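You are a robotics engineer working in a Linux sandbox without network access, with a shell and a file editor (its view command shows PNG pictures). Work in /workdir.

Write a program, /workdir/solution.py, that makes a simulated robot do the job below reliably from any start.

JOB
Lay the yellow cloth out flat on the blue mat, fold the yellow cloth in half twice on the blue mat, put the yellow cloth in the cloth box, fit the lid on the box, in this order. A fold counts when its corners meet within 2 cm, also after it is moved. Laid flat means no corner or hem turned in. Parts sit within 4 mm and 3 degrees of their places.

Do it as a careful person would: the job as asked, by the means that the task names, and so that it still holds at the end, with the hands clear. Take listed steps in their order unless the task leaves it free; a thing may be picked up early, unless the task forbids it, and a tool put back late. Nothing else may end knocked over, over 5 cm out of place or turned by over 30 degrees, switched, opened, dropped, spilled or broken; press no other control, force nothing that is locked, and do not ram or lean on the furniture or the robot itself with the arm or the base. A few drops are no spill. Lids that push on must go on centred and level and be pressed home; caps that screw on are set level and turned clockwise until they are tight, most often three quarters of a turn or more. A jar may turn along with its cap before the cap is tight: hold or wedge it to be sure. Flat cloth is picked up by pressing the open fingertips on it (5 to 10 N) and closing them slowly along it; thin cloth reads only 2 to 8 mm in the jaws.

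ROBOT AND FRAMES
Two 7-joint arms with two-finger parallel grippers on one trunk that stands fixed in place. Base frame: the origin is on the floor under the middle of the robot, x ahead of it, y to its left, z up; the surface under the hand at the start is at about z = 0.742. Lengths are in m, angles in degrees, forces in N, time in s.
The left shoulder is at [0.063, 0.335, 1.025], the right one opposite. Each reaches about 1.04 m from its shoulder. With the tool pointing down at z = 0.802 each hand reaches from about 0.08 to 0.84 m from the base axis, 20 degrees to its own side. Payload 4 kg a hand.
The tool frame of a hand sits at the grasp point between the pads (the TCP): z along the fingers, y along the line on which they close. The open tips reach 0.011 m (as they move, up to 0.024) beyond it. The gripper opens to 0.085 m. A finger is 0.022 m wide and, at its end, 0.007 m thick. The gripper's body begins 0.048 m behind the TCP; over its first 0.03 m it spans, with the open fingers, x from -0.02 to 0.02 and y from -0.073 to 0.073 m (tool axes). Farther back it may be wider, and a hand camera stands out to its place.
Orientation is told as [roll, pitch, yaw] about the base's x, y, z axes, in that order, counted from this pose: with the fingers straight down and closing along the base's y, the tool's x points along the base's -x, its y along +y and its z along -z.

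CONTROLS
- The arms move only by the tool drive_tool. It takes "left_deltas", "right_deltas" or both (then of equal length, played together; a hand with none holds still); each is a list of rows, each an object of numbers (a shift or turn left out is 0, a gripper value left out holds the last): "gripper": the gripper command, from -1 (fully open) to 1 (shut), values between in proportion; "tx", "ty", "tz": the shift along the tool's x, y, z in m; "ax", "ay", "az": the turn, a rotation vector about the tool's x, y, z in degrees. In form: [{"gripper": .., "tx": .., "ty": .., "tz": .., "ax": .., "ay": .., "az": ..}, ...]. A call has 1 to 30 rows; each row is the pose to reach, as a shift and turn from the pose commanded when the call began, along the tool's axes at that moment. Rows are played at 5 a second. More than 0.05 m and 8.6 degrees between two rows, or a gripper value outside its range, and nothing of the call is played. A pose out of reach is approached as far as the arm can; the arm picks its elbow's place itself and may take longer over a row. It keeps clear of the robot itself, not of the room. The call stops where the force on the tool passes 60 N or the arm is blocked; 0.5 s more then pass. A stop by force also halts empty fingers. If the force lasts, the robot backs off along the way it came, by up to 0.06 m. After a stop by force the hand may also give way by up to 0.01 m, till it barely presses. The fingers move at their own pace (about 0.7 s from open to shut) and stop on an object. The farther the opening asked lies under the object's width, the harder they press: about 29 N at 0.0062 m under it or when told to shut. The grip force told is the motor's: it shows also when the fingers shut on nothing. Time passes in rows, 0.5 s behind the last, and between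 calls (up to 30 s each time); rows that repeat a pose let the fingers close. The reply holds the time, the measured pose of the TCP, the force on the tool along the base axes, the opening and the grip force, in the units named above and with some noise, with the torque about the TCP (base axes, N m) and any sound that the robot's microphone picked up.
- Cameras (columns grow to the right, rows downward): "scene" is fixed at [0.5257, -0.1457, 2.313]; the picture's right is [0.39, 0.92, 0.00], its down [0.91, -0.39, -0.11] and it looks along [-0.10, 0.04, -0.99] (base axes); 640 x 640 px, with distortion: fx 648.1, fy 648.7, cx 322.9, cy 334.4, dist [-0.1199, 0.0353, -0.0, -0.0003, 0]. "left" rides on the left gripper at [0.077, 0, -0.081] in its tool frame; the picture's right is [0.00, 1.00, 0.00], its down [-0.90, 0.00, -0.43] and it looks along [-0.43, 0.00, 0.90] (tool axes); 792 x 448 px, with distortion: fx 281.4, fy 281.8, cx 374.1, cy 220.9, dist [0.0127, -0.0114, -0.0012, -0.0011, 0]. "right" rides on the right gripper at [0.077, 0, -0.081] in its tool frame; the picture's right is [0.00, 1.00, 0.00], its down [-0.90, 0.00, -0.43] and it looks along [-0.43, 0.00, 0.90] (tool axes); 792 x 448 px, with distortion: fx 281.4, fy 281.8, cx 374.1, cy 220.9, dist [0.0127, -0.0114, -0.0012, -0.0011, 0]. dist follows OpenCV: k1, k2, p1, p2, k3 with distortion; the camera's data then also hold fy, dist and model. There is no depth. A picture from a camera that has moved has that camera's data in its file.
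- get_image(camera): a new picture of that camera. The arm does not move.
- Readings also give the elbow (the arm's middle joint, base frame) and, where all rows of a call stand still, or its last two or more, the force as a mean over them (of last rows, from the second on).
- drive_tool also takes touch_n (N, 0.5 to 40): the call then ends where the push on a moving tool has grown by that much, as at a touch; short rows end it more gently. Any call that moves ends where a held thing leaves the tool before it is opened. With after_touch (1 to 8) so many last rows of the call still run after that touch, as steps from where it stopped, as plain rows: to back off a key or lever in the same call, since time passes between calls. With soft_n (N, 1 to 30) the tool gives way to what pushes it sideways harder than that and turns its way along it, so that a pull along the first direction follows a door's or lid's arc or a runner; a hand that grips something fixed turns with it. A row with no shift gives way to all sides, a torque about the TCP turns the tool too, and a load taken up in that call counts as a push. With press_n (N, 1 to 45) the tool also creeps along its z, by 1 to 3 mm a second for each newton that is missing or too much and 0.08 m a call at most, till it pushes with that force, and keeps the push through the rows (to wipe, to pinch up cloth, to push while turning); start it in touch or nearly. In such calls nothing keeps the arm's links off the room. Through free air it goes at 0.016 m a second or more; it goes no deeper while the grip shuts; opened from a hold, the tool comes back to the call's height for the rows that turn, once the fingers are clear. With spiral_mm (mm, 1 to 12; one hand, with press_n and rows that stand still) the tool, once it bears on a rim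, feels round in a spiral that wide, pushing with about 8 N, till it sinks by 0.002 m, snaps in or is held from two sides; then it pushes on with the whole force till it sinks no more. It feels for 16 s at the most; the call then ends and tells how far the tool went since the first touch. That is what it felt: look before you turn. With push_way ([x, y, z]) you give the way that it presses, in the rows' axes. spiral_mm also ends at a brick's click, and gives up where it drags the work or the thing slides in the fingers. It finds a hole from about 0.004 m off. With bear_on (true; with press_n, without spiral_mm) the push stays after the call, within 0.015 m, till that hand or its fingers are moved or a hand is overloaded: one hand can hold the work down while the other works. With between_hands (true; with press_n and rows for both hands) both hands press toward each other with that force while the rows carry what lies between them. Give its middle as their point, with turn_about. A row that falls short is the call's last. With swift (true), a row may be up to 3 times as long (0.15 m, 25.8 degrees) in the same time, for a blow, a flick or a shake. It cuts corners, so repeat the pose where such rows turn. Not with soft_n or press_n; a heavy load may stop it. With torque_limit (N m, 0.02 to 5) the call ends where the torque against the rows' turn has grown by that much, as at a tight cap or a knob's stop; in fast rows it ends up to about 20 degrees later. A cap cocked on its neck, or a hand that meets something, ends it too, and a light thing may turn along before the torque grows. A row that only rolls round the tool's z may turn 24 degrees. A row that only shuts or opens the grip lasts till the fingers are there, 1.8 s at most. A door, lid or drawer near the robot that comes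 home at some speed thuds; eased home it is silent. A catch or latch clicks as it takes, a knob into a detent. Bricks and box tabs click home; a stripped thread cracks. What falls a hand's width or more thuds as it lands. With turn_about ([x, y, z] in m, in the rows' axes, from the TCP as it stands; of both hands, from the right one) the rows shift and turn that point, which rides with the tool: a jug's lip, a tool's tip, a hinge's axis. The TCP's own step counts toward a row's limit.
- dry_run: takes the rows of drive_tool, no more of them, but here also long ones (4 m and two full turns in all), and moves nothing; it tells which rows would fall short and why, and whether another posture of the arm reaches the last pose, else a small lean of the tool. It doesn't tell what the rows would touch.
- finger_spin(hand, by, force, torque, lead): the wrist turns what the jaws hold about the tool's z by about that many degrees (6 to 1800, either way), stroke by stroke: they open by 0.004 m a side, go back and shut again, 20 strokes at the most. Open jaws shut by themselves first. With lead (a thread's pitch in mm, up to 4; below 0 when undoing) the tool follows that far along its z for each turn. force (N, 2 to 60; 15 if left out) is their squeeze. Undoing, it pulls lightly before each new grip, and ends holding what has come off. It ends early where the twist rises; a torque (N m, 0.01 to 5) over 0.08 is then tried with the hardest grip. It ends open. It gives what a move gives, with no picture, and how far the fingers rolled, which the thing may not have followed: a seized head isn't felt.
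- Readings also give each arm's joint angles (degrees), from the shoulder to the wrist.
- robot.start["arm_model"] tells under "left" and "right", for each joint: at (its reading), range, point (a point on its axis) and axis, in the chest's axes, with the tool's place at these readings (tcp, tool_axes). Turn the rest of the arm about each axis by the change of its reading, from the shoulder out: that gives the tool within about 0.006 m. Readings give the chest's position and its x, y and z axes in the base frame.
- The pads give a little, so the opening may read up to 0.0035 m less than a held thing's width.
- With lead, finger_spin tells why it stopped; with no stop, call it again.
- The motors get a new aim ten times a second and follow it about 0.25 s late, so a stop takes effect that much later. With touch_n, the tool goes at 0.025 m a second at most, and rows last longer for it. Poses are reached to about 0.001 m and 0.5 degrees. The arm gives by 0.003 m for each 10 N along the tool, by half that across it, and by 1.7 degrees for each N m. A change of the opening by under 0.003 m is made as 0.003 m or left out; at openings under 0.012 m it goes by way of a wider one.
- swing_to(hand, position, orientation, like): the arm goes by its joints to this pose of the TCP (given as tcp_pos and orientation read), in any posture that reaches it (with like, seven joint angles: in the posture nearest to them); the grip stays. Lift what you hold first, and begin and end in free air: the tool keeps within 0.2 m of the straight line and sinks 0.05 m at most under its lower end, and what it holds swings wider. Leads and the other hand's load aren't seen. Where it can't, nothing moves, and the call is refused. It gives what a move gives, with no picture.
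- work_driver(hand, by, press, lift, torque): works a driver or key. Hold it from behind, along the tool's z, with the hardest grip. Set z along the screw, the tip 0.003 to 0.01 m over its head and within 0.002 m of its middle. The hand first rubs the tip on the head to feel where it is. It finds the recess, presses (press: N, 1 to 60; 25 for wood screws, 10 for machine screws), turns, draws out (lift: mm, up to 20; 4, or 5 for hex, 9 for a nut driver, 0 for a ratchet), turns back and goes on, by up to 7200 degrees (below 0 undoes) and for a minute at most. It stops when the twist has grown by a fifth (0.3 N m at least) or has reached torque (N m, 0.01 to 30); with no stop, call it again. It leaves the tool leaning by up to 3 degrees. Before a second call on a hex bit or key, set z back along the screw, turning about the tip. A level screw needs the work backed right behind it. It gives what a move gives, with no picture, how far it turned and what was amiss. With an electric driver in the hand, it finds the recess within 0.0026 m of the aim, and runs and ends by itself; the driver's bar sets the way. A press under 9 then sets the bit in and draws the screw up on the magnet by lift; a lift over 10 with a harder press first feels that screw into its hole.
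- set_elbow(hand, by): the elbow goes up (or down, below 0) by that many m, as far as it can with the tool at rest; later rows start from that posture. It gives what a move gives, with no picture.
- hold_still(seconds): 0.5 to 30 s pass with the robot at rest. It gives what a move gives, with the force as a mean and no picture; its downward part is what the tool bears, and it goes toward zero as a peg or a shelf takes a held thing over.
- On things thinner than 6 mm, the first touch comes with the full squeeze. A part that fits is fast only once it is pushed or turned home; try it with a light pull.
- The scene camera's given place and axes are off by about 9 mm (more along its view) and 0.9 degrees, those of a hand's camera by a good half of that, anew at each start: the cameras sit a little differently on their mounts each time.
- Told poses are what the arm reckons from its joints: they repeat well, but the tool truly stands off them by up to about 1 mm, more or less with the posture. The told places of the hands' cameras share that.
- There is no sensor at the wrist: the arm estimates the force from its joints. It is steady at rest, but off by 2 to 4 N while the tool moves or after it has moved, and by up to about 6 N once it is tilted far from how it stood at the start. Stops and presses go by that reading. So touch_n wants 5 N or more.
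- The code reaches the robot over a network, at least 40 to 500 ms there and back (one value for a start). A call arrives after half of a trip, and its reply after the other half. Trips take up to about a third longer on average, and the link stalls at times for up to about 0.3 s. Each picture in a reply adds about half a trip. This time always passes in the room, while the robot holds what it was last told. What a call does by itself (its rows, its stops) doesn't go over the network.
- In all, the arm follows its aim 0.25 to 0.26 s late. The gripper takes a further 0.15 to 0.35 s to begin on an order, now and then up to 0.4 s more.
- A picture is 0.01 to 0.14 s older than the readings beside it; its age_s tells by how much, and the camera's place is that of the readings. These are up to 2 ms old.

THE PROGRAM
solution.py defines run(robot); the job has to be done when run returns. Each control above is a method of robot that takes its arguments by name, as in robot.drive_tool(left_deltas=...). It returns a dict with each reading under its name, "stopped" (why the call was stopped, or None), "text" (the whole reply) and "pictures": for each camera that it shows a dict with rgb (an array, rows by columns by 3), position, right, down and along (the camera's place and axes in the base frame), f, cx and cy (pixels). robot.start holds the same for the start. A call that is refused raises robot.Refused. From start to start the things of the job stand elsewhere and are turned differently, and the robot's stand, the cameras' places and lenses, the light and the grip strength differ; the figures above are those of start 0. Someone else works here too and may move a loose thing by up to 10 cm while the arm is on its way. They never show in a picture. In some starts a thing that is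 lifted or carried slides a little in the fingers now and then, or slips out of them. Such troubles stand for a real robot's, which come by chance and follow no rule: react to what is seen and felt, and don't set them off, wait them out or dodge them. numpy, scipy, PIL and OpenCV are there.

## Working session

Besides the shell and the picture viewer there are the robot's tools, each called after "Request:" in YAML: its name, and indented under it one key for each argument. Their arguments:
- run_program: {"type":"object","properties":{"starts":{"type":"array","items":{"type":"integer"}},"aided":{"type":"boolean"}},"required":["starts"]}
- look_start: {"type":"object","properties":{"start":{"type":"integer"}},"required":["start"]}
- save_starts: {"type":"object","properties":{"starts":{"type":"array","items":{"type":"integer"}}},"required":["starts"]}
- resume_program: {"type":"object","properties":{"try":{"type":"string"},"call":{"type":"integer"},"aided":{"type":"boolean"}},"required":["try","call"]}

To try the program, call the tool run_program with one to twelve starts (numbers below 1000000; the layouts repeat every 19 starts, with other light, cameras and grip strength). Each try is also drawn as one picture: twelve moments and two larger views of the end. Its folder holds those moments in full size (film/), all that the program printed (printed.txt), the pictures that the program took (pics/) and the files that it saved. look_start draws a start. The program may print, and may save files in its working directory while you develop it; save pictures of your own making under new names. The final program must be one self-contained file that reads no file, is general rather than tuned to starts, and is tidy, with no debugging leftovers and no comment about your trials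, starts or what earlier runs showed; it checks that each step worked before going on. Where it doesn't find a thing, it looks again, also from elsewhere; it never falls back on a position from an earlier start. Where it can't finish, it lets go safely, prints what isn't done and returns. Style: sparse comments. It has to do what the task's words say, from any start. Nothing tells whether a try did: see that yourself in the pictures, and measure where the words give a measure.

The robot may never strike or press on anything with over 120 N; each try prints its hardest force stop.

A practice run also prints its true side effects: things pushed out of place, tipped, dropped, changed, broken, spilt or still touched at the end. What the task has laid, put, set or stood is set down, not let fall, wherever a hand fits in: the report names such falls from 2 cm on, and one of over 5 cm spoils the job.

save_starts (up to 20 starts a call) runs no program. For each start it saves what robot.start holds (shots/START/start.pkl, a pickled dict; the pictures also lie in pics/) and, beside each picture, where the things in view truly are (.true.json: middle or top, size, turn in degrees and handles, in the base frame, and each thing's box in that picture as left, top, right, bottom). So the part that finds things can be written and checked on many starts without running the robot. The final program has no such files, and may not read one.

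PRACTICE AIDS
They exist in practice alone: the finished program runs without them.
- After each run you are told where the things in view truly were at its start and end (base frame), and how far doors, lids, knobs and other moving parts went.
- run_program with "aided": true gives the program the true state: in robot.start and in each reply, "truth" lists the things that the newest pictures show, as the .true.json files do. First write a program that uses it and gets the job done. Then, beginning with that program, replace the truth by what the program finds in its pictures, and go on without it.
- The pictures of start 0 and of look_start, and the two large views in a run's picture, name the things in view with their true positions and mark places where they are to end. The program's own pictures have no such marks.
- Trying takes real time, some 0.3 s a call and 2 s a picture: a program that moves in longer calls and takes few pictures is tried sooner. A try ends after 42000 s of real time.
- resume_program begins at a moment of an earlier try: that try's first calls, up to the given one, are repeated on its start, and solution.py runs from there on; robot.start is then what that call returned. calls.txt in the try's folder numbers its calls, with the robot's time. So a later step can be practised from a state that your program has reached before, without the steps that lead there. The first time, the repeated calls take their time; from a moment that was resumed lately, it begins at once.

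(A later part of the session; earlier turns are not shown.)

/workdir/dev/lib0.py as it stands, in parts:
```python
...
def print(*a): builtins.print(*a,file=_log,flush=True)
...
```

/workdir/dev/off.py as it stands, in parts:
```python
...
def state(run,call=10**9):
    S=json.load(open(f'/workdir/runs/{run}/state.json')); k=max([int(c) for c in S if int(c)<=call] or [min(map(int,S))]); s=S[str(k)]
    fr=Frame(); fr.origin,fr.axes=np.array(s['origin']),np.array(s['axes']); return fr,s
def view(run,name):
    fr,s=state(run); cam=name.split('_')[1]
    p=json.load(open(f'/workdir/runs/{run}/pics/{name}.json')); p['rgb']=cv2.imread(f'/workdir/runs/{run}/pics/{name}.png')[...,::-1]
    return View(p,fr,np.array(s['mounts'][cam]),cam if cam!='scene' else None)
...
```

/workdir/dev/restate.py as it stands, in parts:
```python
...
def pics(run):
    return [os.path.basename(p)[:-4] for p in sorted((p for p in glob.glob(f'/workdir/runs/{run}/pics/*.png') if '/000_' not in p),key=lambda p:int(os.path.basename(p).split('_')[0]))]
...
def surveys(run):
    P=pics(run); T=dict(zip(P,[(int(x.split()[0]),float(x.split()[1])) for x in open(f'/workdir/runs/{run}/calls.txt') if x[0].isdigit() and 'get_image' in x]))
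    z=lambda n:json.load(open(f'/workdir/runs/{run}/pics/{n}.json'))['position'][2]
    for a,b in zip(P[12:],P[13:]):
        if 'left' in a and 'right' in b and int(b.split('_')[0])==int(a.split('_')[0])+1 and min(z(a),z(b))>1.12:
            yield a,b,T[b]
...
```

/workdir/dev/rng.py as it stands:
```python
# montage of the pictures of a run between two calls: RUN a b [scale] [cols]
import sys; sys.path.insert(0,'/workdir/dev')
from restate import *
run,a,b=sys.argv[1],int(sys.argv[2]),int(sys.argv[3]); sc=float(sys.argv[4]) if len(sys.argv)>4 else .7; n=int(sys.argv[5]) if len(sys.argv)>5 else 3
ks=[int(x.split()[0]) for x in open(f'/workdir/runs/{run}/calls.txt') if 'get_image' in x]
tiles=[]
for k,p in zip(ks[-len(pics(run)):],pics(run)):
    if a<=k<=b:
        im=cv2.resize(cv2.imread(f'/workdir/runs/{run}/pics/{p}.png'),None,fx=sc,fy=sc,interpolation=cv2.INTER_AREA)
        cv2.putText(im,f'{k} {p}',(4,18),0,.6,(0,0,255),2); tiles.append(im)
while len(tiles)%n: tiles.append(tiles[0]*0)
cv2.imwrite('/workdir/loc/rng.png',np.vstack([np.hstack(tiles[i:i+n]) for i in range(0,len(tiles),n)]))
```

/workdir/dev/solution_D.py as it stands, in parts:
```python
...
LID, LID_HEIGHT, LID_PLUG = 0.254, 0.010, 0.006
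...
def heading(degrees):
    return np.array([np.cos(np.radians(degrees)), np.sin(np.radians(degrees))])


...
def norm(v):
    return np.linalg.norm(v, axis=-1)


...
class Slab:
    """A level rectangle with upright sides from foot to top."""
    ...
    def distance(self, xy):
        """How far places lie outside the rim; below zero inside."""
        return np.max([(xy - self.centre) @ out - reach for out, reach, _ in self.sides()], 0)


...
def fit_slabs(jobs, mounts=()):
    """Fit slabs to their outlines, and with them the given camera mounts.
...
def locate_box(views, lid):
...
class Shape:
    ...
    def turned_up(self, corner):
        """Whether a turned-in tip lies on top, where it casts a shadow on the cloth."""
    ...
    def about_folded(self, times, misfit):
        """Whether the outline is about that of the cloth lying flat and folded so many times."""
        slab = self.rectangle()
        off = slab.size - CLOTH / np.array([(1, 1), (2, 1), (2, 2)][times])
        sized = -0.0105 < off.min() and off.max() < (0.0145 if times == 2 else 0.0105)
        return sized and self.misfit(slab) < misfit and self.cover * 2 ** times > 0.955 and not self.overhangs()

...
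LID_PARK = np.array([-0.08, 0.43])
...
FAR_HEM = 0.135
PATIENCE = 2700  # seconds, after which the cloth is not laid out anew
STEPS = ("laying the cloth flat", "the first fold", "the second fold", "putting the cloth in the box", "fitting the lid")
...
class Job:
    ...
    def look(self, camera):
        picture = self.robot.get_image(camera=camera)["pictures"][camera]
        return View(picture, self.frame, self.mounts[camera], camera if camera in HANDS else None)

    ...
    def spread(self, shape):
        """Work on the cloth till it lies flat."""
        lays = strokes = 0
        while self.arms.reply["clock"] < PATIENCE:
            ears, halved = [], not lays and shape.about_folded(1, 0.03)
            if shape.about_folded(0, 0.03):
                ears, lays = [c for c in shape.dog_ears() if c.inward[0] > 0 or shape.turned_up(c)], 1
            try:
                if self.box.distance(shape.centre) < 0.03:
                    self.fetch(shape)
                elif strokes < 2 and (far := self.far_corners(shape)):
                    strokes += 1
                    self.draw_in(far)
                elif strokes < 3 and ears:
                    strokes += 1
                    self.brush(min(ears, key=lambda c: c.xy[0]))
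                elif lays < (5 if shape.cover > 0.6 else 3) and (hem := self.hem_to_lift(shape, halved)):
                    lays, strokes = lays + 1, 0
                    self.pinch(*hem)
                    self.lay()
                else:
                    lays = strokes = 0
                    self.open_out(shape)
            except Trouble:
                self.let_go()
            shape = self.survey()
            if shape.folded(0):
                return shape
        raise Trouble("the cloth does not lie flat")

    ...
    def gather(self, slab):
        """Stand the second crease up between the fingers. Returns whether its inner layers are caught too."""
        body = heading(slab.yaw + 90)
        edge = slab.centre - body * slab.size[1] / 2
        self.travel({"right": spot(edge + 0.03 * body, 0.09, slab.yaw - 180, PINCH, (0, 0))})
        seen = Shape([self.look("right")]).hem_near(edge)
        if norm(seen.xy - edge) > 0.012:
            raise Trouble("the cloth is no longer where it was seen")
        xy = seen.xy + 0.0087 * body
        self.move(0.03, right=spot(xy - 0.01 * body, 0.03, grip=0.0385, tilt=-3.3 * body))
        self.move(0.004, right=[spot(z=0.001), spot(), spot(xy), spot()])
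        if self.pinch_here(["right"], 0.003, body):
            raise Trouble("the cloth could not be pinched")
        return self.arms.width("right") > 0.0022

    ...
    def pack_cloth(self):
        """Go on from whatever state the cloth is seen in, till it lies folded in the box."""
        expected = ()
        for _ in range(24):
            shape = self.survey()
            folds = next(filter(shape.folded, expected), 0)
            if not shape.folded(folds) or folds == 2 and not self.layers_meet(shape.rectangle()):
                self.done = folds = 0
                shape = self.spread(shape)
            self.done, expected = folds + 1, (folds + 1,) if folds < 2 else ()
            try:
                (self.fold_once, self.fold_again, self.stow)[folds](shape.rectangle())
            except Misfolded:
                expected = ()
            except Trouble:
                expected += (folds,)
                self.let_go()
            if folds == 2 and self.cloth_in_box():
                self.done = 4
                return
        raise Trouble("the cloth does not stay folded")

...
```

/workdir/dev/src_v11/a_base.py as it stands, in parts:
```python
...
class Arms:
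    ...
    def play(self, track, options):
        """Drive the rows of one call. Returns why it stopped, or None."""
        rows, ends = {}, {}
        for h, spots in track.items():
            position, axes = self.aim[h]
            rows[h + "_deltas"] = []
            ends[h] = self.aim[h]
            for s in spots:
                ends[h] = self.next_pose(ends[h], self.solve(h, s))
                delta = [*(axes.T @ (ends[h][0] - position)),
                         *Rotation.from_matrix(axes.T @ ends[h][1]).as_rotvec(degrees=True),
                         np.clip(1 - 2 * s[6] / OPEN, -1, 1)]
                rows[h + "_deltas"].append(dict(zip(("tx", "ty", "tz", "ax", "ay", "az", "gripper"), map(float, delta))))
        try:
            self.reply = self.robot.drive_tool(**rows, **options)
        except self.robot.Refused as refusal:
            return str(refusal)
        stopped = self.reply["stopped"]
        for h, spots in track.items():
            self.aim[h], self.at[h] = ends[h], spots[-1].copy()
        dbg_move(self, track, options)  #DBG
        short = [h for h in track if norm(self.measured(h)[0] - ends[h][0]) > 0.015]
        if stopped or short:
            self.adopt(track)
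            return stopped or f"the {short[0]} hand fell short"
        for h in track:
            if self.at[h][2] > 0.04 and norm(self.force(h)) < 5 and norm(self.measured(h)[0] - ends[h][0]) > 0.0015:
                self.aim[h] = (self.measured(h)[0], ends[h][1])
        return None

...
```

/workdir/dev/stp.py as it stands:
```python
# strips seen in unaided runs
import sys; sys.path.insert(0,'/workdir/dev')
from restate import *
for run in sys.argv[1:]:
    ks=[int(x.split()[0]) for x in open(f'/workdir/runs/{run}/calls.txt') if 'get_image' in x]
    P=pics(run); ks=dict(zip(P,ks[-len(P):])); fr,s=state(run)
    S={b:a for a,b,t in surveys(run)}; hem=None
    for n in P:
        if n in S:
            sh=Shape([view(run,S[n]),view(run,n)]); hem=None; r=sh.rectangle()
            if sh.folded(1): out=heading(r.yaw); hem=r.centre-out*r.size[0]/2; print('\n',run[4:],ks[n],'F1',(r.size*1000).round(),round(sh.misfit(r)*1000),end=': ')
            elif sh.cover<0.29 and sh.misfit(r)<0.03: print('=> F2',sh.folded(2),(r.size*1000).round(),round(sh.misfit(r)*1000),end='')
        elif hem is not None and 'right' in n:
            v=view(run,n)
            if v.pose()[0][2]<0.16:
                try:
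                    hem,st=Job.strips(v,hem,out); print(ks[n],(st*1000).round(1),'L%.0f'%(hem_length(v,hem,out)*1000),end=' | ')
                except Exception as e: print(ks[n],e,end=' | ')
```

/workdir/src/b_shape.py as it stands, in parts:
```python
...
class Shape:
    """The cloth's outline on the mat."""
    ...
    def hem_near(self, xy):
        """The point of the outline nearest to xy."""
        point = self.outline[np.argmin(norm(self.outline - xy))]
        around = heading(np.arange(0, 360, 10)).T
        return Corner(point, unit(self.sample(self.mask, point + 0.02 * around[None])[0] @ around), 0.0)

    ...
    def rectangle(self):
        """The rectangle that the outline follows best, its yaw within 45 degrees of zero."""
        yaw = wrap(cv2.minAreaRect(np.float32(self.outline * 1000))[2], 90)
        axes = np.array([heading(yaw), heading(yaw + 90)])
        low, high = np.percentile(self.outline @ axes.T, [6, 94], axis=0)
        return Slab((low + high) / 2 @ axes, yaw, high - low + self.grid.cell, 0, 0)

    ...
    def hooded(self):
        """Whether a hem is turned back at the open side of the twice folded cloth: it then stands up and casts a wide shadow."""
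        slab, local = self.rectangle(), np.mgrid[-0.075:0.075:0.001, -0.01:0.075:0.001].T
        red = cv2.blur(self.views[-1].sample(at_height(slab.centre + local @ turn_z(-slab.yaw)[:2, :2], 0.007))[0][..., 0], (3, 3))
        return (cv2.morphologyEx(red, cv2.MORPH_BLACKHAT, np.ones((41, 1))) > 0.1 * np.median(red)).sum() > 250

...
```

View /workdir/loc/rng.png

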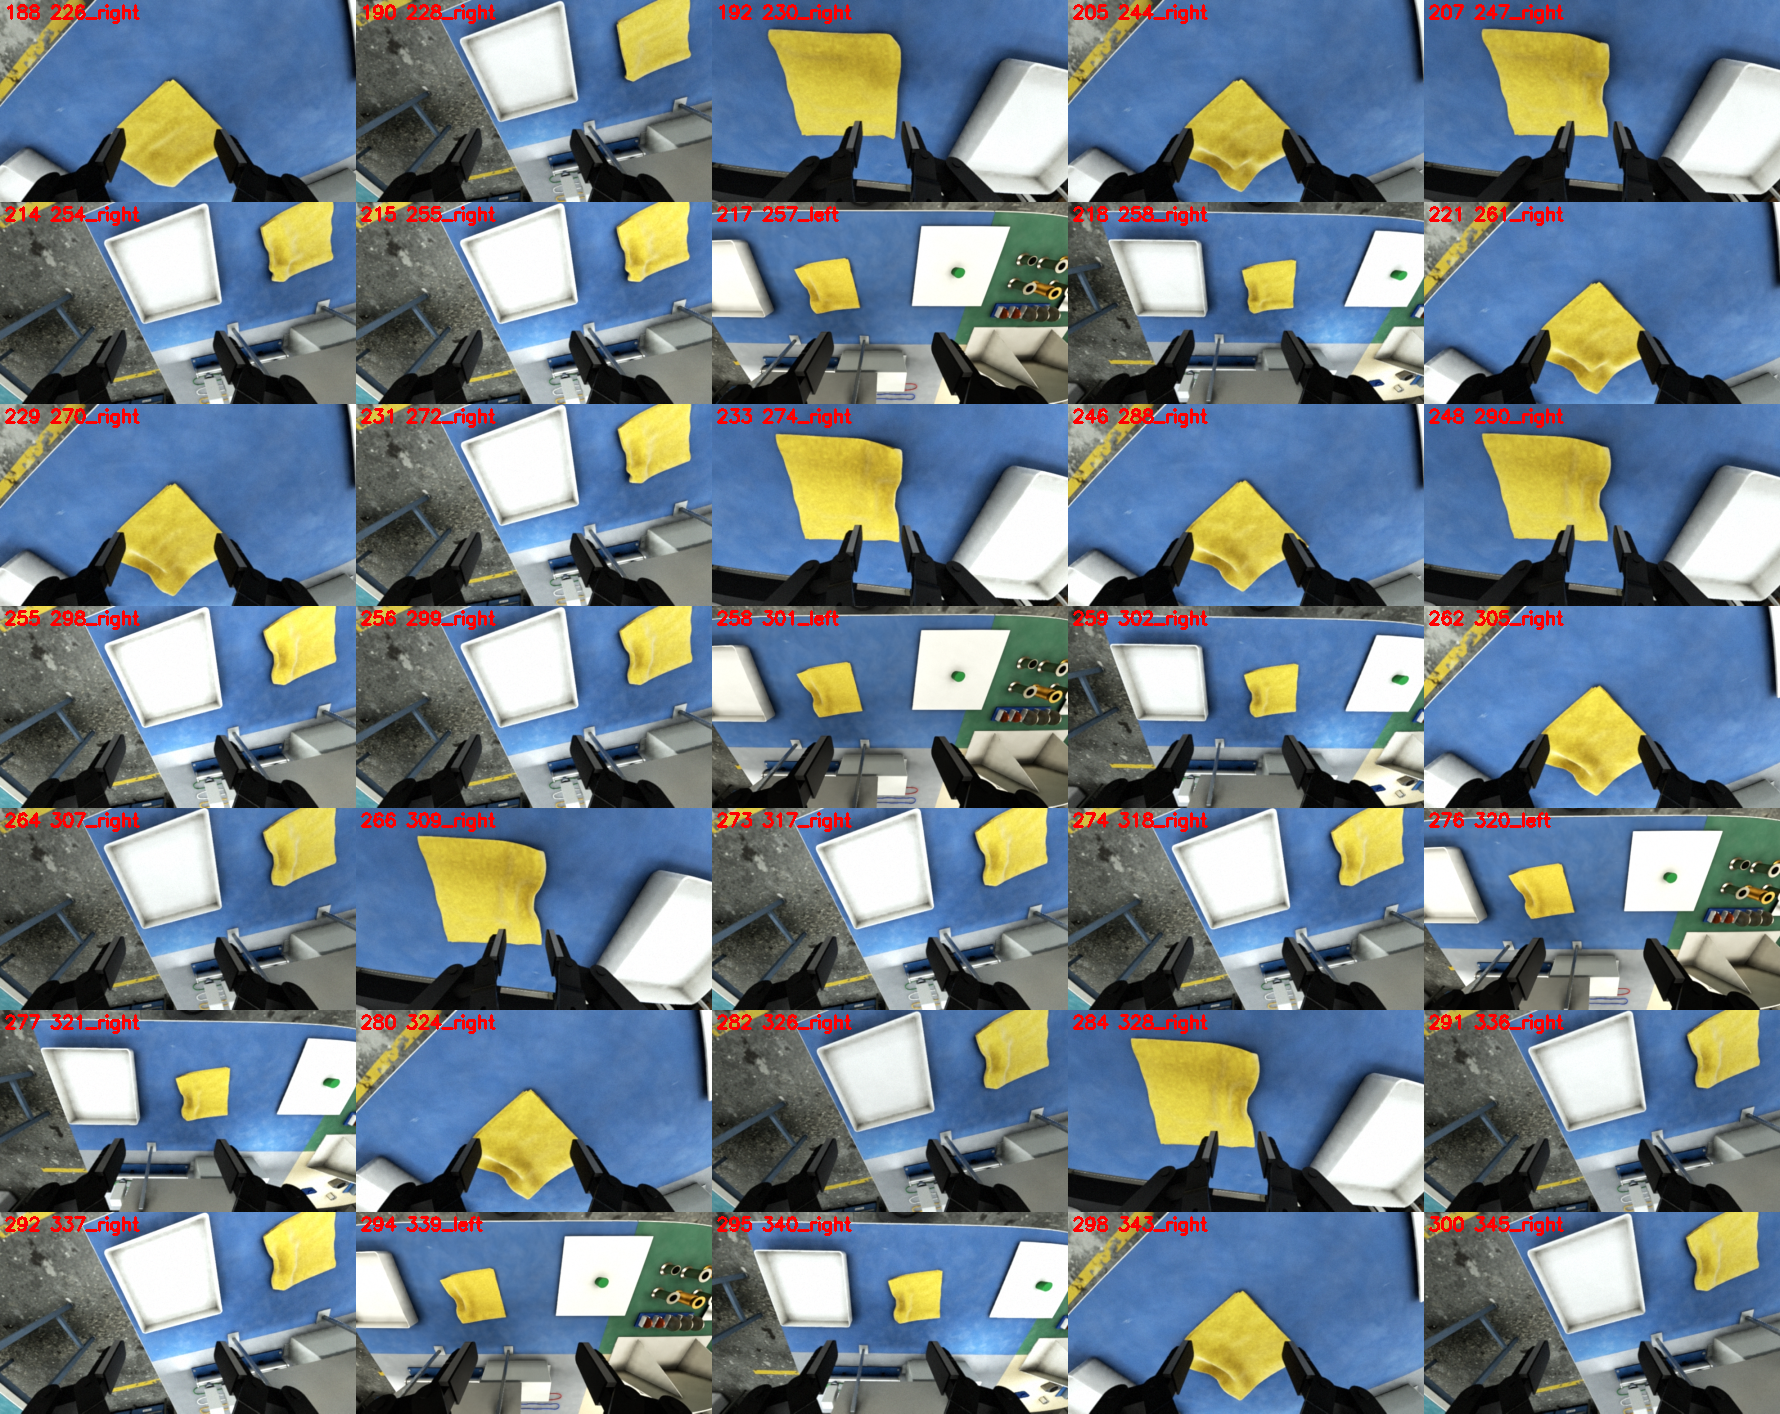

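```bash
cd /workdir; sed -n 195,305p src/a_base.py; sed -n 30,95p src/dbg.py; cat dev/x50.py; cat build.py; sed -n 320,350p runs/106_start128/calls.txt | tr '\n' ';' | sed 's/drive_tool/d/g; s/get_image/IMG/g'; echo; sed -n 148,232p runs/106_start132/calls.txt | tr '\n' ';' | sed 's/drive_tool/d/g; s/get_image/IMG/g'
```

```text
        return next((tilt for tilt in tilts if self.takes(hand, xy, yaw, 0.95 * tilt)), None)

    def hand_gap(self, spots):
        left, right = (position + HULL[:, :3] @ axes.T for position, axes in (self.solve(h, spots[h]) for h in HANDS))
        return (norm(left[:, None] - right) - HULL[:, 3, None] - HULL[:, 3]).min()

    def clearance(self, spots):
        """Roughly, the room left between the two hands and forearms."""
        wrists = {h: position - (WRIST - TIP) * axes[:, 2] for h in HANDS for position, axes in [self.solve(h, spots[h])]}
        passing = min(norm((np.linspace(wrists[h], self.shoulder[h], 30)[:18] - wrists[OTHER[h]])[:, :2]).min() for h in HANDS)
        return min(self.hand_gap(spots) - 0.008, passing - 0.095)

    def keep_apart(self, row, room):
        """The row, its hands leaning away from each other as far as this much room takes."""
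        both = {**self.at, **row}
        way = unit(both["left"][:2] - both["right"][:2])
        for lean in range(0, 32, 2):
            leaning = {h: s + spot((0, 0), 0, 0, 0, SIDE[h] * lean * way) for h, s in row.items()}
            if self.hand_gap({**both, **leaning}) > room:
                if lean: dbg("LEAN", lean)  #DBG
                return leaning
        raise Trouble("the hands would meet")

    def rows_through(self, waypoints, step):
        rows = [self.at]
        for waypoint in waypoints:
            last = rows[-1]
            end = {h: np.where(np.isnan(s), last[h], s) for h, s in waypoint.items()}
            count = max(self.row_count(h, last[h], end[h], step) for h in end)
            rows += [{h: (1 - u) * last[h] + u * end[h] for h in end} for u in np.linspace(0, 1, count + 1)[1:]]
        return rows[1:]

    def move(self, paths, step=0.045, **options):
        """Lead hands through their waypoints together. Returns whether a touch ended the move."""
        paths = {h: [p] if isinstance(p, np.ndarray) else list(p) for h, p in paths.items()}
        waypoints = [{h: p[min(k, len(p) - 1)] for h, p in paths.items()} for k in range(max(map(len, paths.values())))]
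        room = min(0.006, self.hand_gap(self.at) - 0.001)
        rows = self.rows_through([self.keep_apart(row, room) for row in self.rows_through(waypoints, step)], step)
        while rows:
            stopped, played = self.play({h: [row[h] for row in rows[:30]] for h in paths}, options), 30
            if stopped and "touch_n" in options and "as was asked" in stopped:
                return True
            if stopped and "left the tool" in stopped and any(h + " hand" in stopped and self.at[h][6] > 0.04 for h in paths):
                played = int(re.search(r"row (\d+)", stopped)[1]) - 1
            elif stopped:
                raise (Slipped if "left the tool" in stopped else Trouble)(stopped)
            rows = rows[played:]
        return False

    def row_count(self, hand, a, b, step):
        count = max(1, int(np.ceil(max(norm(b[:3] - a[:3]) / step, norm(b[3:6] - a[3:6]) / 7.5) - 1e-6)))
        while count < 200:
            poses = [self.solve(hand, s) for s in np.linspace(a, b, count + 1)]
            if all(norm(q[0] - p[0]) < 0.047 and np.trace(p[1].T @ q[1]) > 1 + 2 * np.cos(np.radians(7.8))
                   for p, q in zip(poses, poses[1:])):
                break
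            count += 1 + count // 8
        return count

    @staticmethod
    def next_pose(last, wanted):
        """The wanted pose, turned no farther from the last than a row allows."""
        turn = Rotation.from_matrix(last[1].T @ wanted[1]).as_rotvec(degrees=True)
        axes = last[1] @ Rotation.from_rotvec(unit(turn) * min(norm(turn), 8.3), degrees=True).as_matrix()
        return wanted[0] + TIP * (wanted[1] - axes)[:, 2], axes

    def play(self, track, options):
        """Drive the rows of one call. Returns why it stopped, or None."""
        rows, ends = {}, {}
        for h, spots in track.items():
            position, axes = self.aim[h]
            rows[h + "_deltas"] = []
            ends[h] = self.aim[h]
            for s in spots:
                ends[h] = self.next_pose(ends[h], self.solve(h, s))
                delta = [*(axes.T @ (ends[h][0] - position)),
                         *Rotation.from_matrix(axes.T @ ends[h][1]).as_rotvec(degrees=True),
                         np.clip(1 - 2 * s[6] / OPEN, -1, 1)]
                rows[h + "_deltas"].append(dict(zip(("tx", "ty", "tz", "ax", "ay", "az", "gripper"), map(float, delta))))
        try:
            self.reply = self.robot.drive_tool(**rows, **options)
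        except self.robot.Refused as refusal:
            return str(refusal)
        stopped = self.reply["stopped"]
        for h, spots in track.items():
            self.aim[h], self.at[h] = ends[h], spots[-1].copy()
        dbg_move(self, track, options)  #DBG
        short = [h for h in track if norm(self.measured(h)[0] - ends[h][0]) > 0.015]
        if stopped or short:
            self.adopt(track)
            return stopped or f"the {short[0]} hand fell short"
        for h in track:
            if self.at[h][2] > 0.04 and norm(self.force(h)) < 5 and norm(self.measured(h)[0] - ends[h][0]) > 0.0015:
                self.aim[h] = (self.measured(h)[0], ends[h][1])
        return None

    def feel_round(self, hand):
        """Press lightly and feel in a spiral for the place where the held thing sinks in."""
        self.reply = self.robot.drive_tool(**{hand + "_deltas": [{"tz": 0.0}] * 3}, press_n=9, spiral_mm=5)
        self.adopt([hand])
        dbg("spiral", self.reply["text"][:300])  #DBG

    def swing_home(self, hand):
        """Bring the arm into a posture with its elbow out and room to turn the wrist."""
        side = SIDE[hand]
        position = self.shoulder[hand] + [0.32, -0.02 * side, 0.04]
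        self.reply = self.robot.swing_to(hand=hand, position=[float(v) for v in position],
                                         orientation=[0, 0, 30 * side], like=[-38, 14, -50, 98, 11, 73, 130])
        self.at[hand][3] = 30 * side
        self.adopt([hand])

    dbg("  TRUE", what, c, "yaw %.1f" % wrap(t["yaw"] - bearing(frame.axes[:, 0]), 90), "tilt", t.get("tilt")); return c
class DbgRobot:
    def __init__(self, robot):
        self._r, self.start, self.Refused = robot, robot.start, robot.Refused
        dbg_note(robot.start)
    def __getattr__(self, name):
        def call(**kw):
            _N[0] += 1
            if _N[0] > _LIMIT[0]: raise RuntimeError("call limit")
            rep = getattr(self._r, name)(**kw); dbg_note(rep); return rep
        return call
def dbg_map(name, job, views, marks=(), lines=(), low=(-0.3, -0.3), high=(0.26, 0.36)):
    if name == "boxed": low, high = (-0.3, -0.68), (0.26, -0.02)
    g = Grid(low, high, 0.001); ims = []
    for v in views:
        rgb, clear = v.sample(at_height(g.xy, 0)); im = np.ascontiguousarray((rgb * np.where(clear, 1, 0.5)[..., None])[..., ::-1].astype(np.uint8))
        px = lambda p: tuple(int(round(x)) for x in ((np.asarray(p)[:2] - g.low) / g.cell)[::-1])
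        for l in lines: cv2.polylines(im, [np.array([px(p) for p in l])], True, (0, 0, 255), 1)
        for i, m in enumerate(marks): cv2.circle(im, px(m), 5, (0, 0, 255) if i == 0 else (255, 0, 255), 1)
        ims.append(im)
    cv2.imwrite(f"m{_N[0]:03d}_{name}.jpg", np.hstack(ims), [1, 92])
_S = {}
def dbg_state(job):
    sl = lambda x: [x.centre.tolist(), x.yaw]
    _S[_N[0]] = dict(origin=job.frame.origin.tolist(), axes=job.frame.axes.tolist(), mounts={k: v.tolist() for k, v in job.mounts.items()},
                     lid=sl(job.lid), box=sl(job.box), held={h: float(x) for h, x in job.held.items()})
    _json.dump(_S, open("state.json", "w"))
def dbg_resume(robot):
    """A job as it stood in an earlier try (RESUME is put in by build.py)."""
    robot = DbgRobot(robot); _N[0] = RESUME["call"]
    start = dict(robot.start)
    if "left_tcp_pos" not in start: start = dict(robot._r.hold_still(seconds=0.5)); _N[0] += 1
    start["arm_model"] = RESUME["arm_model"]; robot.start = start
    job = Job(robot)
    job.frame.origin, job.frame.axes = np.array(RESUME["origin"]), np.array(RESUME["axes"])
    for k, v in RESUME["mounts"].items(): job.mounts[k][:] = v
    job.lid = Slab(*RESUME.get("lid", [LID_PARK, 0]), LID, LID_HEIGHT, LID_HEIGHT)
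    job.box = Slab(*RESUME.get("box", [[-0.046, -0.344], 0]), BOX, 0.002, BOX_HEIGHT)
    job.held = dict(RESUME.get("held", {}))
    for h in HANDS:
        job.arms.at[h][3] = 130 * SIDE[h]
        if job.arms.width(h) < 0.01: job.arms.at[h][6] = 0
    job.arms.adopt()
    return job
def dbg_shape(job, shape, name, marks=None):
    cs = shape.corners(); dbg_state(job)
    r = shape.rectangle()
    dbg(f"[{_N[0]}]", name, "cover %.3f" % shape.cover, "rect %.3fx%.3f yaw %.0f misfit %.3f" % (*r.size, r.yaw, shape.misfit(r)), "corners", [(np.round(c.xy, 3).tolist(), round(bearing(c.inward)), round(c.score, 2)) for c in cs])
    dbg_truth(job.frame)
    dbg_map(name, job, shape.views, marks if marks is not None else [c.xy for c in cs], [shape.outline])
def snap(job, name, hands=("right",)):
    for h in hands:
        v = job.look(h); cv2.imwrite(f"r{_N[0]:03d}_{name}_{h[0]}.jpg", v.rgb[..., ::-1].astype(np.uint8), [1, 92])
    dbg_state(job); t = _T.get("yellow cloth")
    if t is None: return
    k = job.frame.from_base(np.array(t["own_corners"])) @ turn_z(_A[0])
    dbg("--", _N[0], name, " ".join("(%d %d %d)" % tuple(np.round(p * 1000)) for p in k), "top %d" % (1000 * (t["top_z"] - TABLE_Z)), "gaps", [int(1000 * d) for d in sorted(norm(k[i] - k[j]) for i in range(4) for j in range(i)) if d < 0.12])
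_A = [23]
def tr(job, name):
    dbg_state(job); t = _T.get("yellow cloth")
    if t is None: return
    k = job.frame.from_base(np.array(t["own_corners"])) @ turn_z(_A[0])
    dbg("--", _N[0], name, " ".join("(%d %d %d)" % tuple(np.round(p * 1000)) for p in k), "top %d" % (1000 * (t["top_z"] - TABLE_Z)), "gaps", [int(1000 * d) for d in sorted(norm(k[i] - k[j]) for i in range(4) for j in range(i)) if d < 0.12][-2:])

def run(robot):
    job = self = dbg_resume(robot); arms = job.arms; _LIMIT[0] = _N[0] + 70
    try:
        arms.at["right"][3] = -180 + wrap(arms.at["right"][3] + 180, 360); arms.at["left"][3] = wrap(arms.at["left"][3], 360)
        yaw = arms.at["right"][3] + 180; body = heading(yaw + 90); _A[0] = 0
        slab = Slab(arms.at["right"][:2] + 0.06 * body, yaw, 0.18, 0, 0)
        self.look("right"); tr(self, "first")
        keep = self.measure_box; self.measure_box = lambda: None
        self.stow(slab); snap(self, "end")
    except Exception:
        dbg(_tb.format_exc()); print(_tb.format_exc()[-60:])
import sys, re, glob, json, pickle
final = '--final' in sys.argv
mains = [a for a in sys.argv[1:] if not a.startswith('--')]
parts = sorted(glob.glob('/workdir/src/[a-z]_*.py'))
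parts += mains
text = ''.join(open(p).read() for p in parts)
if final:
    text = ''.join(l for l in text.splitlines(True) if '#DBG' not in l)
else:
    extra = open('/workdir/src/dbg.py').read()
    for a in sys.argv:
        if a.startswith('--resume='):
            run, call = a[9:].split(':'); call = int(call)
            st = json.load(open(f'/workdir/runs/{run}/state.json'))
            if 'origin' not in st: st = st[str(max([int(k) for k in st if int(k) <= call + 2] or [min(map(int, st))]))]
            am = pickle.load(open('/workdir/shots/%d/start.pkl' % (int(run.split('start')[1]) % 19), 'rb'))['arm_model']
            st.update(call=call, arm_model={h: {'point': [list(map(float, p)) for p in am[h]['point']]} for h in ('left', 'right')})
            extra += 'RESUME = ' + repr(st) + '\n'
    text = text.replace('\nclass Trouble(', extra + '\nclass Trouble(', 1)
text = re.sub(r'\n{4,}', '\n\n\n', text)
compile(text, 'solution.py', 'exec')
open('/workdir/solution.py', 'w').write(text)
print(len(text.splitlines()), 'lines')
320 633.4 s IMG;321 634.6 s d;322 635.5 s d;323 636.3 s d;324 637.2 s d;325 638.5 s d;326 643.7 s d;327 643.9 s IMG;328 644.3 s IMG;329 646.7 s d;330 646.8 s IMG;331 647.1 s IMG;332 649.4 s d;333 651.8 s d;334 652.0 s IMG;335 655.1 s d;336 655.4 s IMG;337 660.7 s d;338 660.9 s IMG;339 662.4 s d;340 663.3 s d;341 664.2 s d;342 665.1 s d;343 666.4 s d;344 671.5 s d;345 671.7 s IMG;346 672.1 s IMG;347 675.1 s d;348 675.3 s IMG;349 675.7 s IMG;350 678.7 s d;
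148 341.3 s IMG;149 344.0 s d;150 346.5 s d;151 346.9 s IMG;152 350.2 s d;153 350.6 s IMG;154 356.3 s d;155 356.7 s IMG;156 358.9 s d;157 362.4 s d;158 363.5 s d;159 365.0 s d;160 372.4 s d;161 373.9 s d;162 377.6 s d;163 380.6 s d;164 386.7 s d;165 387.8 s d;166 389.7 s d;167 392.4 s d;168 393.8 s d;169 399.9 s d;170 400.3 s IMG;171 400.9 s IMG;172 402.5 s d;173 404.8 s d;174 405.2 s IMG;175 407.8 s d;176 410.7 s d;177 411.7 s d;178 412.1 s IMG;179 413.4 s d;180 416.5 s d;181 416.9 s IMG;182 418.4 s d;183 421.1 s d;184 422.2 s d;185 422.6 s IMG;186 423.9 s d;187 424.3 s IMG;188 426.8 s d;189 428.9 s d;190 430.1 s d;191 430.5 s IMG;192 434.3 s d;193 436.3 s d;194 438.1 s d;195 442.0 s d;196 442.4 s IMG;197 446.3 s d;198 448.0 s d;199 448.4 s IMG;200 451.9 s d;201 453.0 s d;202 453.4 s IMG;203 454.9 s d;204 455.2 s IMG;205 457.8 s d;206 459.7 s d;207 461.1 s d;208 461.5 s IMG;209 463.7 s d;210 468.2 s d;211 468.6 s IMG;212 469.9 s d;213 473.1 s d;214 490.6 s d;215 492.6 s d;216 494.0 s d;217 495.9 s d;218 498.3 s d;219 498.7 s IMG;220 501.2 s d;221 502.2 s d;222 506.0 s d;223 508.5 s d;224 509.6 s d;225 513.3 s d;226 515.1 s d;227 516.2 s d;228 518.5 s d;229 519.6 s d;230 521.1 s d;231 522.4 s d;232 524.5 s d;
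```

```bash
cd /workdir; sed -n 37,150p src/b_shape.py; cat > dev/dent.py <<'E'
import sys; sys.path.insert(0,'/workdir/dev')
from restate import *
run='106_start128'; fr,s=state(run)
S=[(int(b.split('_')[0]),a,b) for a,b,t in surveys(run)]
for n in ('230_right','247_right','274_right','290_right','309_right','328_right'):
    k,a,b=max(x for x in S if x[0]<int(n[:3]))
    slab=Shape([view(run,a),view(run,b)]).rectangle(); body=heading(slab.yaw+90); edge=slab.centre-body*slab.size[1]/2
    sh=Shape([view(run,n)]); seen=sh.hem_near(edge); r=sh.rectangle()
    print(n,'edge off %.1f (in %.1f)'%(1000*norm(seen.xy-edge),1000*(seen.xy-edge)@body),'rect centre off',np.round(1000*(r.centre-slab.centre)),np.round(r.size*1000),'beyond %.1f'%(1000*slab.distance(sh.outline).max()),'hooded',sh.hooded())
run='106_start132'; fr,s=state(run)
ks=[int(x.split()[0]) for x in open(f'/workdir/runs/{run}/calls.txt') if 'get_image' in x]; P=dict(zip(ks[-len(pics(run)):],pics(run)))
for k in (153,170,196):
    v=view(run,P[k]); box=locate_box([v],Slab([-0.07,s['middle']] if k>180 else LID_PARK,0,LID,LID_HEIGHT,LID_HEIGHT)); fit_slabs([(box,[v],whiteness,0.15)]); print(k,box.centre,box.yaw)
E
python3 dev/dent.py; python3 dev/rng.py 106_start127 169 219 0.55 4; python3 dev/stp.py 106_start127 2>&1 | tail -12; python3 dev/rng.py 106_start127 169 219 0.55 4; sed -n 168,220p runs/106_start127/calls.txt | tr '\n' ';' | sed 's/drive_tool/d/g; s/get_image/IMG/g'
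```

```text
class Shape:
    """The cloth's outline on the mat."""

    def __init__(self, views, z=0.002):
        self.views = views
        self.grid = Grid((TABLE_EDGE - 0.004, -0.56), (0.28, 0.52), 0.002)
        share = self.grid.share(views, is_yellow, z)
        mask = cv2.morphologyEx((np.nan_to_num(share) > 0.99).astype(np.uint8), cv2.MORPH_CLOSE, np.ones((3, 3)))
        contours = cv2.findContours(mask, cv2.RETR_EXTERNAL, cv2.CHAIN_APPROX_NONE)[0]
        contour = max(contours, key=cv2.contourArea, default=None)
        if contour is None or cv2.contourArea(contour) * self.grid.cell ** 2 < 0.002:
            raise Trouble("the cloth is not in sight")
        self.mask = cv2.drawContours(np.zeros_like(mask), [contour], 0, 1, -1).astype(np.float32)
        self.outline = self.grid.place(contour[:, 0, ::-1])
        self.cover = self.mask.sum() * self.grid.cell ** 2 / CLOTH ** 2
        self.centre = self.grid.xy[self.mask > 0].mean(0)
        self.loose = np.maximum(self.mask, np.nan_to_num(share, nan=1) > 0).astype(np.float32)

    def sample(self, layer, points):
        cells = ((points - self.grid.low) / self.grid.cell)[..., ::-1].astype(np.float32)
        return cv2.remap(layer, cells.reshape(len(cells), -1, 2), None, cv2.INTER_LINEAR).reshape(cells.shape[:-1])

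    def corners(self, radius=0.06):
        """The tips of the outline, the squarest first."""
        angles = np.arange(0, 360, 4)
        fan = heading(angles).T[:, None] * np.linspace(0.012, radius, 8)[:, None]
        cover, loose = (self.sample(m, self.outline[:, None, None] + fan).mean(-1) for m in (self.mask, self.loose))
        off = abs(wrap(angles[:, None] - angles, 360))
        wedge, flanks = off < 45, (off > 45) & (off < 90)
        score = cover @ (wedge / wedge.sum(0)) - loose @ ((off > 45) / flanks.sum(0))
        best = score.max(1) * (self.outline[:, 0] > TABLE_EDGE + 0.007)
        found = []
        for i in np.argsort(-best):
            if best[i] > 0.2 and all(norm(self.outline[i] - c.xy) > 0.05 for c in found):
                found.append(Corner(self.outline[i], unit(cover[i] @ heading(angles).T), float(best[i])))
        return found

    def hem_near(self, xy):
        """The point of the outline nearest to xy."""
        point = self.outline[np.argmin(norm(self.outline - xy))]
        around = heading(np.arange(0, 360, 10)).T
        return Corner(point, unit(self.sample(self.mask, point + 0.02 * around[None])[0] @ around), 0.0)

    def hem_ends(self, corner):
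        """Where the two hems beside a corner cease to run straight, as if there were corners."""
        loop = np.roll(self.outline, -np.argmin(norm(self.outline - corner.xy)), 0)
        for path in (loop, loop[::-1]):
            for k in range(20, len(path)):
                way = unit(path[k] - corner.xy)
                if abs((path[:k] - corner.xy) @ across(way)).max() > 0.014 or unit(path[k] - path[k - 12]) @ way < 0.85:
                    break
            yield Corner(path[k - 8], unit(across(way) * np.sign(corner.inward @ across(way)) - way), HEM)

    def square_corner(self, corner):
        """Where the two hems beside a square corner meet; None if they are not about there."""
        hems = np.array([heading(bearing(corner.inward) + turn) for turn in (-45, 45)])
        xy = corner.xy
        for span in (0.035, 0.012):
            local = (self.outline - xy) @ hems.T
            beside = [local[(abs(local[:, k]) < span) & (abs(local[:, 1 - k] - span - 0.02) < 0.02), k] for k in (0, 1)]
            if min(map(len, beside)) < 8:
                return None
            xy = xy + np.array([np.median(b) - self.grid.cell / 2 for b in beside]) @ hems
        return Corner(xy, corner.inward, corner.score)

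    def rectangle(self):
        """The rectangle that the outline follows best, its yaw within 45 degrees of zero."""
        yaw = wrap(cv2.minAreaRect(np.float32(self.outline * 1000))[2], 90)
        axes = np.array([heading(yaw), heading(yaw + 90)])
        low, high = np.percentile(self.outline @ axes.T, [6, 94], axis=0)
        return Slab((low + high) / 2 @ axes, yaw, high - low + self.grid.cell, 0, 0)

    def misfit(self, slab):
        """How far the outline and the rim of the slab are apart at worst."""
        corners = slab.corners()
        gaps = norm(np.linspace(corners, np.roll(corners, 1, 0), 100).reshape(-1, 1, 2) - self.outline)
        return max(gaps.min(0).max(), gaps.min(1).max())

    def dog_ears(self):
        """The corners of a rectangular outline whose tips are turned in."""
        slab = self.rectangle()
        corners = [self.square_corner(c) or c for c in (Corner(xy, unit(slab.centre - xy), 1.0) for xy in slab.corners())]
        return [c for c in corners if ((self.outline - c.xy) @ c.inward).min() > 0.0077]

    def turned_up(self, corner):
        """Whether a turned-in tip lies on top, where it casts a shadow on the cloth."""
        places = corner.xy + np.mgrid[0:0.05:0.001, -0.035:0.035:0.001].T @ np.array([corner.inward, across(corner.inward)])
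        shaded = 0
        for view in self.views:
            rgb = view.sample(at_height(places, 0.002))[0]
            red = cv2.blur(rgb[..., 0], (3, 3))[cv2.erode(is_yellow(rgb).astype(np.uint8), np.ones((7, 7))) > 0]
            shaded += red.size and (red < 0.85 * np.median(red)).sum()
        return shaded > 18

    def hooded(self):
        """Whether a hem is turned back at the open side of the twice folded cloth: it then stands up and casts a wide shadow."""
        slab, local = self.rectangle(), np.mgrid[-0.075:0.075:0.001, -0.01:0.075:0.001].T
        red = cv2.blur(self.views[-1].sample(at_height(slab.centre + local @ turn_z(-slab.yaw)[:2, :2], 0.007))[0][..., 0], (3, 3))
        return (cv2.morphologyEx(red, cv2.MORPH_BLACKHAT, np.ones((41, 1))) > 0.1 * np.median(red)).sum() > 250

    def about_folded(self, times, misfit):
        """Whether the outline is about that of the cloth lying flat and folded so many times."""
        slab = self.rectangle()
        off = slab.size - CLOTH / np.array([(1, 1), (2, 1), (2, 2)][times])
        sized = -0.0105 < off.min() and off.max() < (0.0145 if times == 2 else 0.0105)
        return sized and self.misfit(slab) < misfit and self.cover * 2 ** times > 0.955 and not self.overhangs()

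    def folded(self, times):
        return self.about_folded(times, 0.014 + 0.004 * times) if times else self.about_folded(0, 0.014) and not self.dog_ears()

    def overhangs(self):
        return self.outline[:, 0].min() < TABLE_EDGE + 0.002
230_right edge off 1.2 (in 0.7) rect centre off [-1.  0.] [182. 184.] beyond 7.1 hooded False
247_right edge off 14.9 (in 14.5) rect centre off [-1.  4.] [182. 180.] beyond 6.8 hooded False
274_right edge off 7.7 (in 7.6) rect centre off [-1. -1.] [181. 181.] beyond 6.1 hooded True
290_right edge off 20.1 (in 20.1) rect centre off [-3.  7.] [183. 179.] beyond 11.0 hooded False
309_right edge off 13.7 (in 13.6) rect centre off [-1.  1.] [183. 179.] beyond 5.2 hooded False
328_right edge off 13.8 (in 13.7) rect centre off [-1.  1.] [183. 179.] beyond 5.3 hooded False
153 [-0.04630322 -0.34537279] -0.15019127918092434
170 [-0.04650765 -0.34543974] -0.15978026505970364
196 [-0.04612749 -0.34713402] 0.03205385409049915

 start127 168 F1 [182. 358.] 7: 170 [0. 0. 0.] L355 | 177 [4.5 2.3 0. ] L357 | 184 [5. 5. 7.] L355 | 190 [5.5 5.8 6.8] L356 | 196 [5.8 6.5 7. ] L357 | 202 [6.8 7.8 7.5] L357 | 204 [6.5 7.8 7.8] L357 | 168 368.6 s IMG;169 371.2 s d;170 371.3 s IMG;171 378.4 s d;172 379.5 s d;173 381.3 s d;174 383.1 s d;175 384.8 s d;176 388.5 s d;177 388.7 s IMG;178 392.7 s d;179 393.8 s d;180 395.6 s d;181 397.4 s d;182 398.9 s d;183 402.6 s d;184 402.8 s IMG;185 405.2 s d;186 407.0 s d;187 408.9 s d;188 410.6 s d;189 412.7 s d;190 412.9 s IMG;191 414.7 s d;192 415.8 s d;193 417.7 s d;194 419.2 s d;195 420.5 s d;196 420.6 s IMG;197 422.4 s d;198 423.5 s d;199 425.2 s d;200 426.7 s d;201 428.0 s d;202 428.2 s IMG;203 431.9 s d;204 432.0 s IMG;205 432.4 s IMG;206 433.8 s d;207 434.6 s d;208 436.6 s d;209 438.4 s d;210 447.3 s d;211 448.6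 s d;212 452.1 s d;213 455.6 s d;214 458.6 s d;215 464.8 s d;216 469.6 s d;217 475.9 s d;218 476.1 s IMG;219 476.4 s IMG;220 479.2 s d;
```

View /workdir/loc/rng.png

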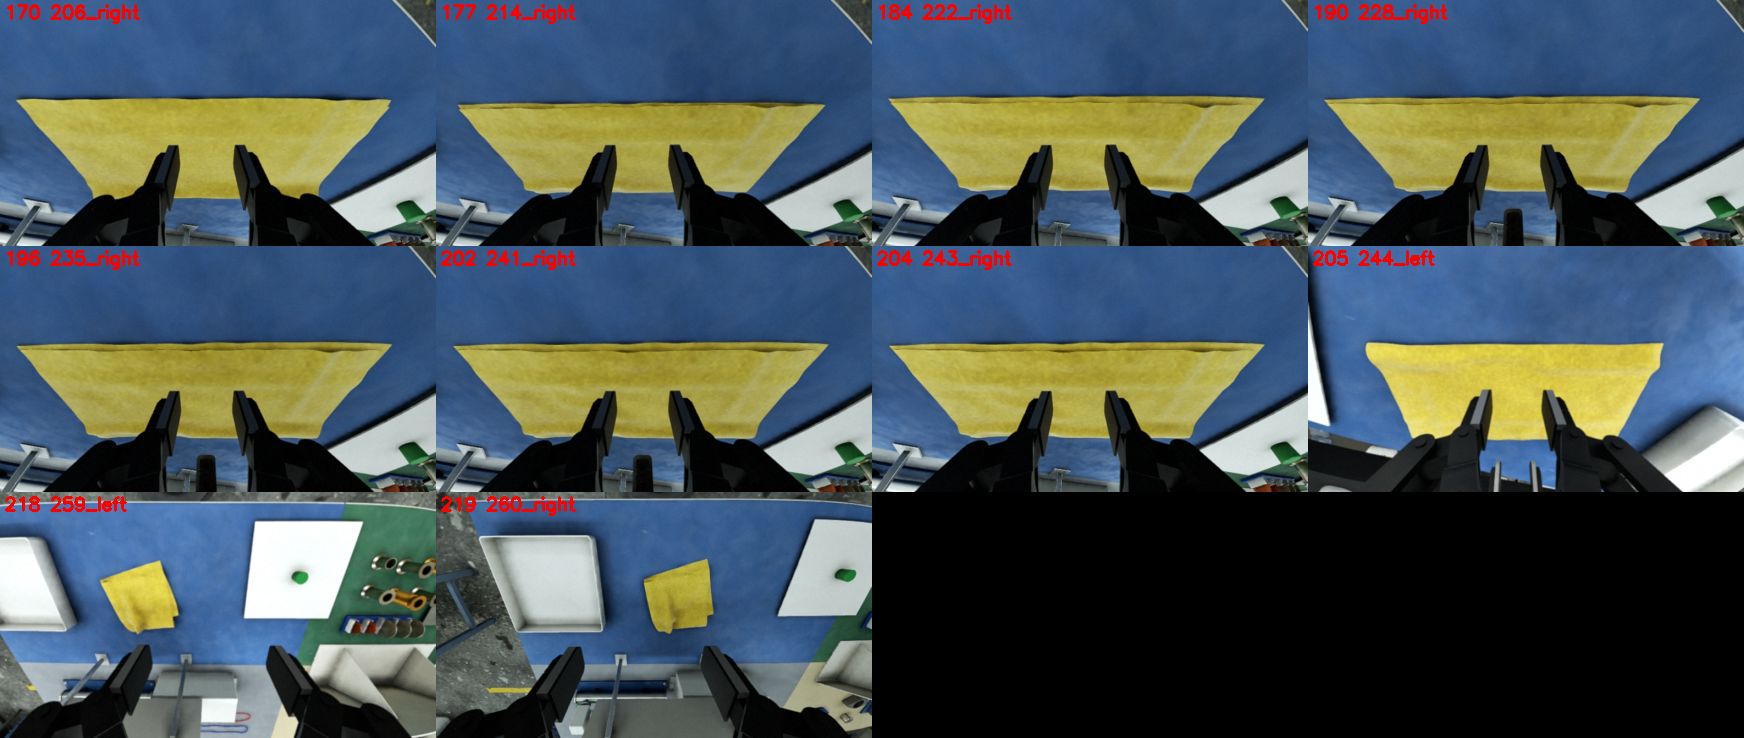

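```bash
cd /workdir; python3 - <<'E'
import sys; sys.path.insert(0,'dev'); from ed import *
sub(F,"if norm(seen.xy - edge) > 0.012:","if norm(seen.xy - edge - 0.008 * body) > 0.02:")
sub(Z,"""        expected = ()
        for _ in range(24):""","""        expected, failures = (), 0
        for _ in range(24):""")
sub(Z,"""                (self.fold_once, self.fold_again, self.stow)[folds](shape.rectangle())
""","""                (self.fold_once, self.fold_again, self.stow)[folds](shape.rectangle())
                failures = 0
""")
sub(Z,"""                expected += (folds,)
""","""                failures += 1
                expected += (folds,) if failures < 4 else ()
""")
sub(E,"""        lays = strokes = 0
        while""","""        lays, strokes = [], 0
        while""")
sub(E,"ears, halved = [], not lays and shape.about_folded(1, 0.03)","ears, halved, wide = [], not lays and shape.about_folded(1, 0.03), shape.cover > 0.6")
sub(E,"or shape.turned_up(c)], 1\n","or shape.turned_up(c)], [wide]\n")
sub(E,"elif lays < (5 if shape.cover > 0.6 else 3) and","elif (sum(lays) < 5 if wide else len(lays) < 3) and")
sub(E,"lays, strokes = lays + 1, 0","lays, strokes = lays + [wide], 0")
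sub(E,"""                    lays = strokes = 0
                    self.open_out""","""                    lays, strokes = [], 0
                    self.open_out""")
sub(C,"PATIENCE = 2700","PATIENCE = 2200")
E
python3 build.py >/dev/null; timeout 100 python3 dev/mock.py 2>&1 | tail -12
python3 build.py --final && cp solution.py dev/solution_E.py && diff dev/solution_D.py dev/solution_E.py; python3 -m pyflakes solution.py 2>&1 | head
timeout 100 python3 dev/restate.py 106_start{126,129,130,131,134,135}; timeout 40 python3 dev/stag.py $(cd runs; ls -d 106_*) 2>&1 | grep " ap" | awk -F: '{a[$1]=a[$1]" | "$2} END{for(k in a) print k a[k]}' | sort; cmp solution.py dev/solution_E.py
```

```text
spread trouble the cloth does not lie flat 285
spread2 ok 31
fetch ok 9
f1 ok 14
f2 trouble the lower layer does not show 55
stow ok 16
w ok 7
1523 lines
695c695
< PATIENCE = 2700  # seconds, after which the cloth is not laid out anew
---
> PATIENCE = 2200  # seconds, after which the cloth is not laid out anew
1123c1123
<         lays = strokes = 0
---
>         lays, strokes = [], 0
1125c1125
<             ears, halved = [], not lays and shape.about_folded(1, 0.03)
---
>             ears, halved, wide = [], not lays and shape.about_folded(1, 0.03), shape.cover > 0.6
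1127c1127
<                 ears, lays = [c for c in shape.dog_ears() if c.inward[0] > 0 or shape.turned_up(c)], 1
---
>                 ears, lays = [c for c in shape.dog_ears() if c.inward[0] > 0 or shape.turned_up(c)], [wide]
1137,1138c1137,1138
<                 elif lays < (5 if shape.cover > 0.6 else 3) and (hem := self.hem_to_lift(shape, halved)):
<                     lays, strokes = lays + 1, 0
---
>                 elif (sum(lays) < 5 if wide else len(lays) < 3) and (hem := self.hem_to_lift(shape, halved)):
>                     lays, strokes = lays + [wide], 0
1142c1142
<                     lays = strokes = 0
---
>                     lays, strokes = [], 0
1301c1301
<         if norm(seen.xy - edge) > 0.012:
---
>         if norm(seen.xy - edge - 0.008 * body) > 0.02:
1486c1486
<         expected = ()
---
>         expected, failures = (), 0
1495a1496
>                 failures = 0
1499c1500,1501
<                 expected += (folds,)
---
>                 failures += 1
>                 expected += (folds,) if failures < 4 else ()
python3.13: No module named pyflakes
106_start126 6 38 72 92 101F0 117F1 156F2
106_start129 9 38 70 92 101 121 141 150F0 166F1 216F2
106_start130 9 38 71 93 126 145 166 175F0 192F1 236F2
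106_start131 6 38 69 91 100F0 116F1 148F2
106_start134 6 45 81 109 118F0 134F1 172F2
106_start135 7 52 95 115 135 144F0 160F1 204F2
126 | 159 0,12 ap12 | 181 0,9 ap9
128 | 188 0,0 ap17 | 205 0,10 ap12 | 221 0,9 ap17 | 229 0,0 ap9 | 246 0,0 ap9 | 262 0,0 ap10 | 280 0,0 ap10 | 298 0,0 ap10 | 316 0,0 ap10 | 334 0,0 ap10 | 352 0,0 ap10 | 370 0,0 ap10 | 388 0,0 ap10 | 406 0,0 ap10
129 | 219 0,13 ap13 | 227 3,6 ap10 | 249 6,7 ap9
130 | 239 0,6 ap6 | 261 0,0 ap3
131 | 151 11,6 ap12 | 173 15,5 ap15 | 181 9,0 ap9
132 | 151 0,12 ap12 | 174 0,8 ap8
134 | 175 0,10 ap10 | 197 0,7 ap7
135 | 207 0,14 ap14 | 215 0,7 ap7 | 237 0,10 ap14 | 245 0,7 ap7
```

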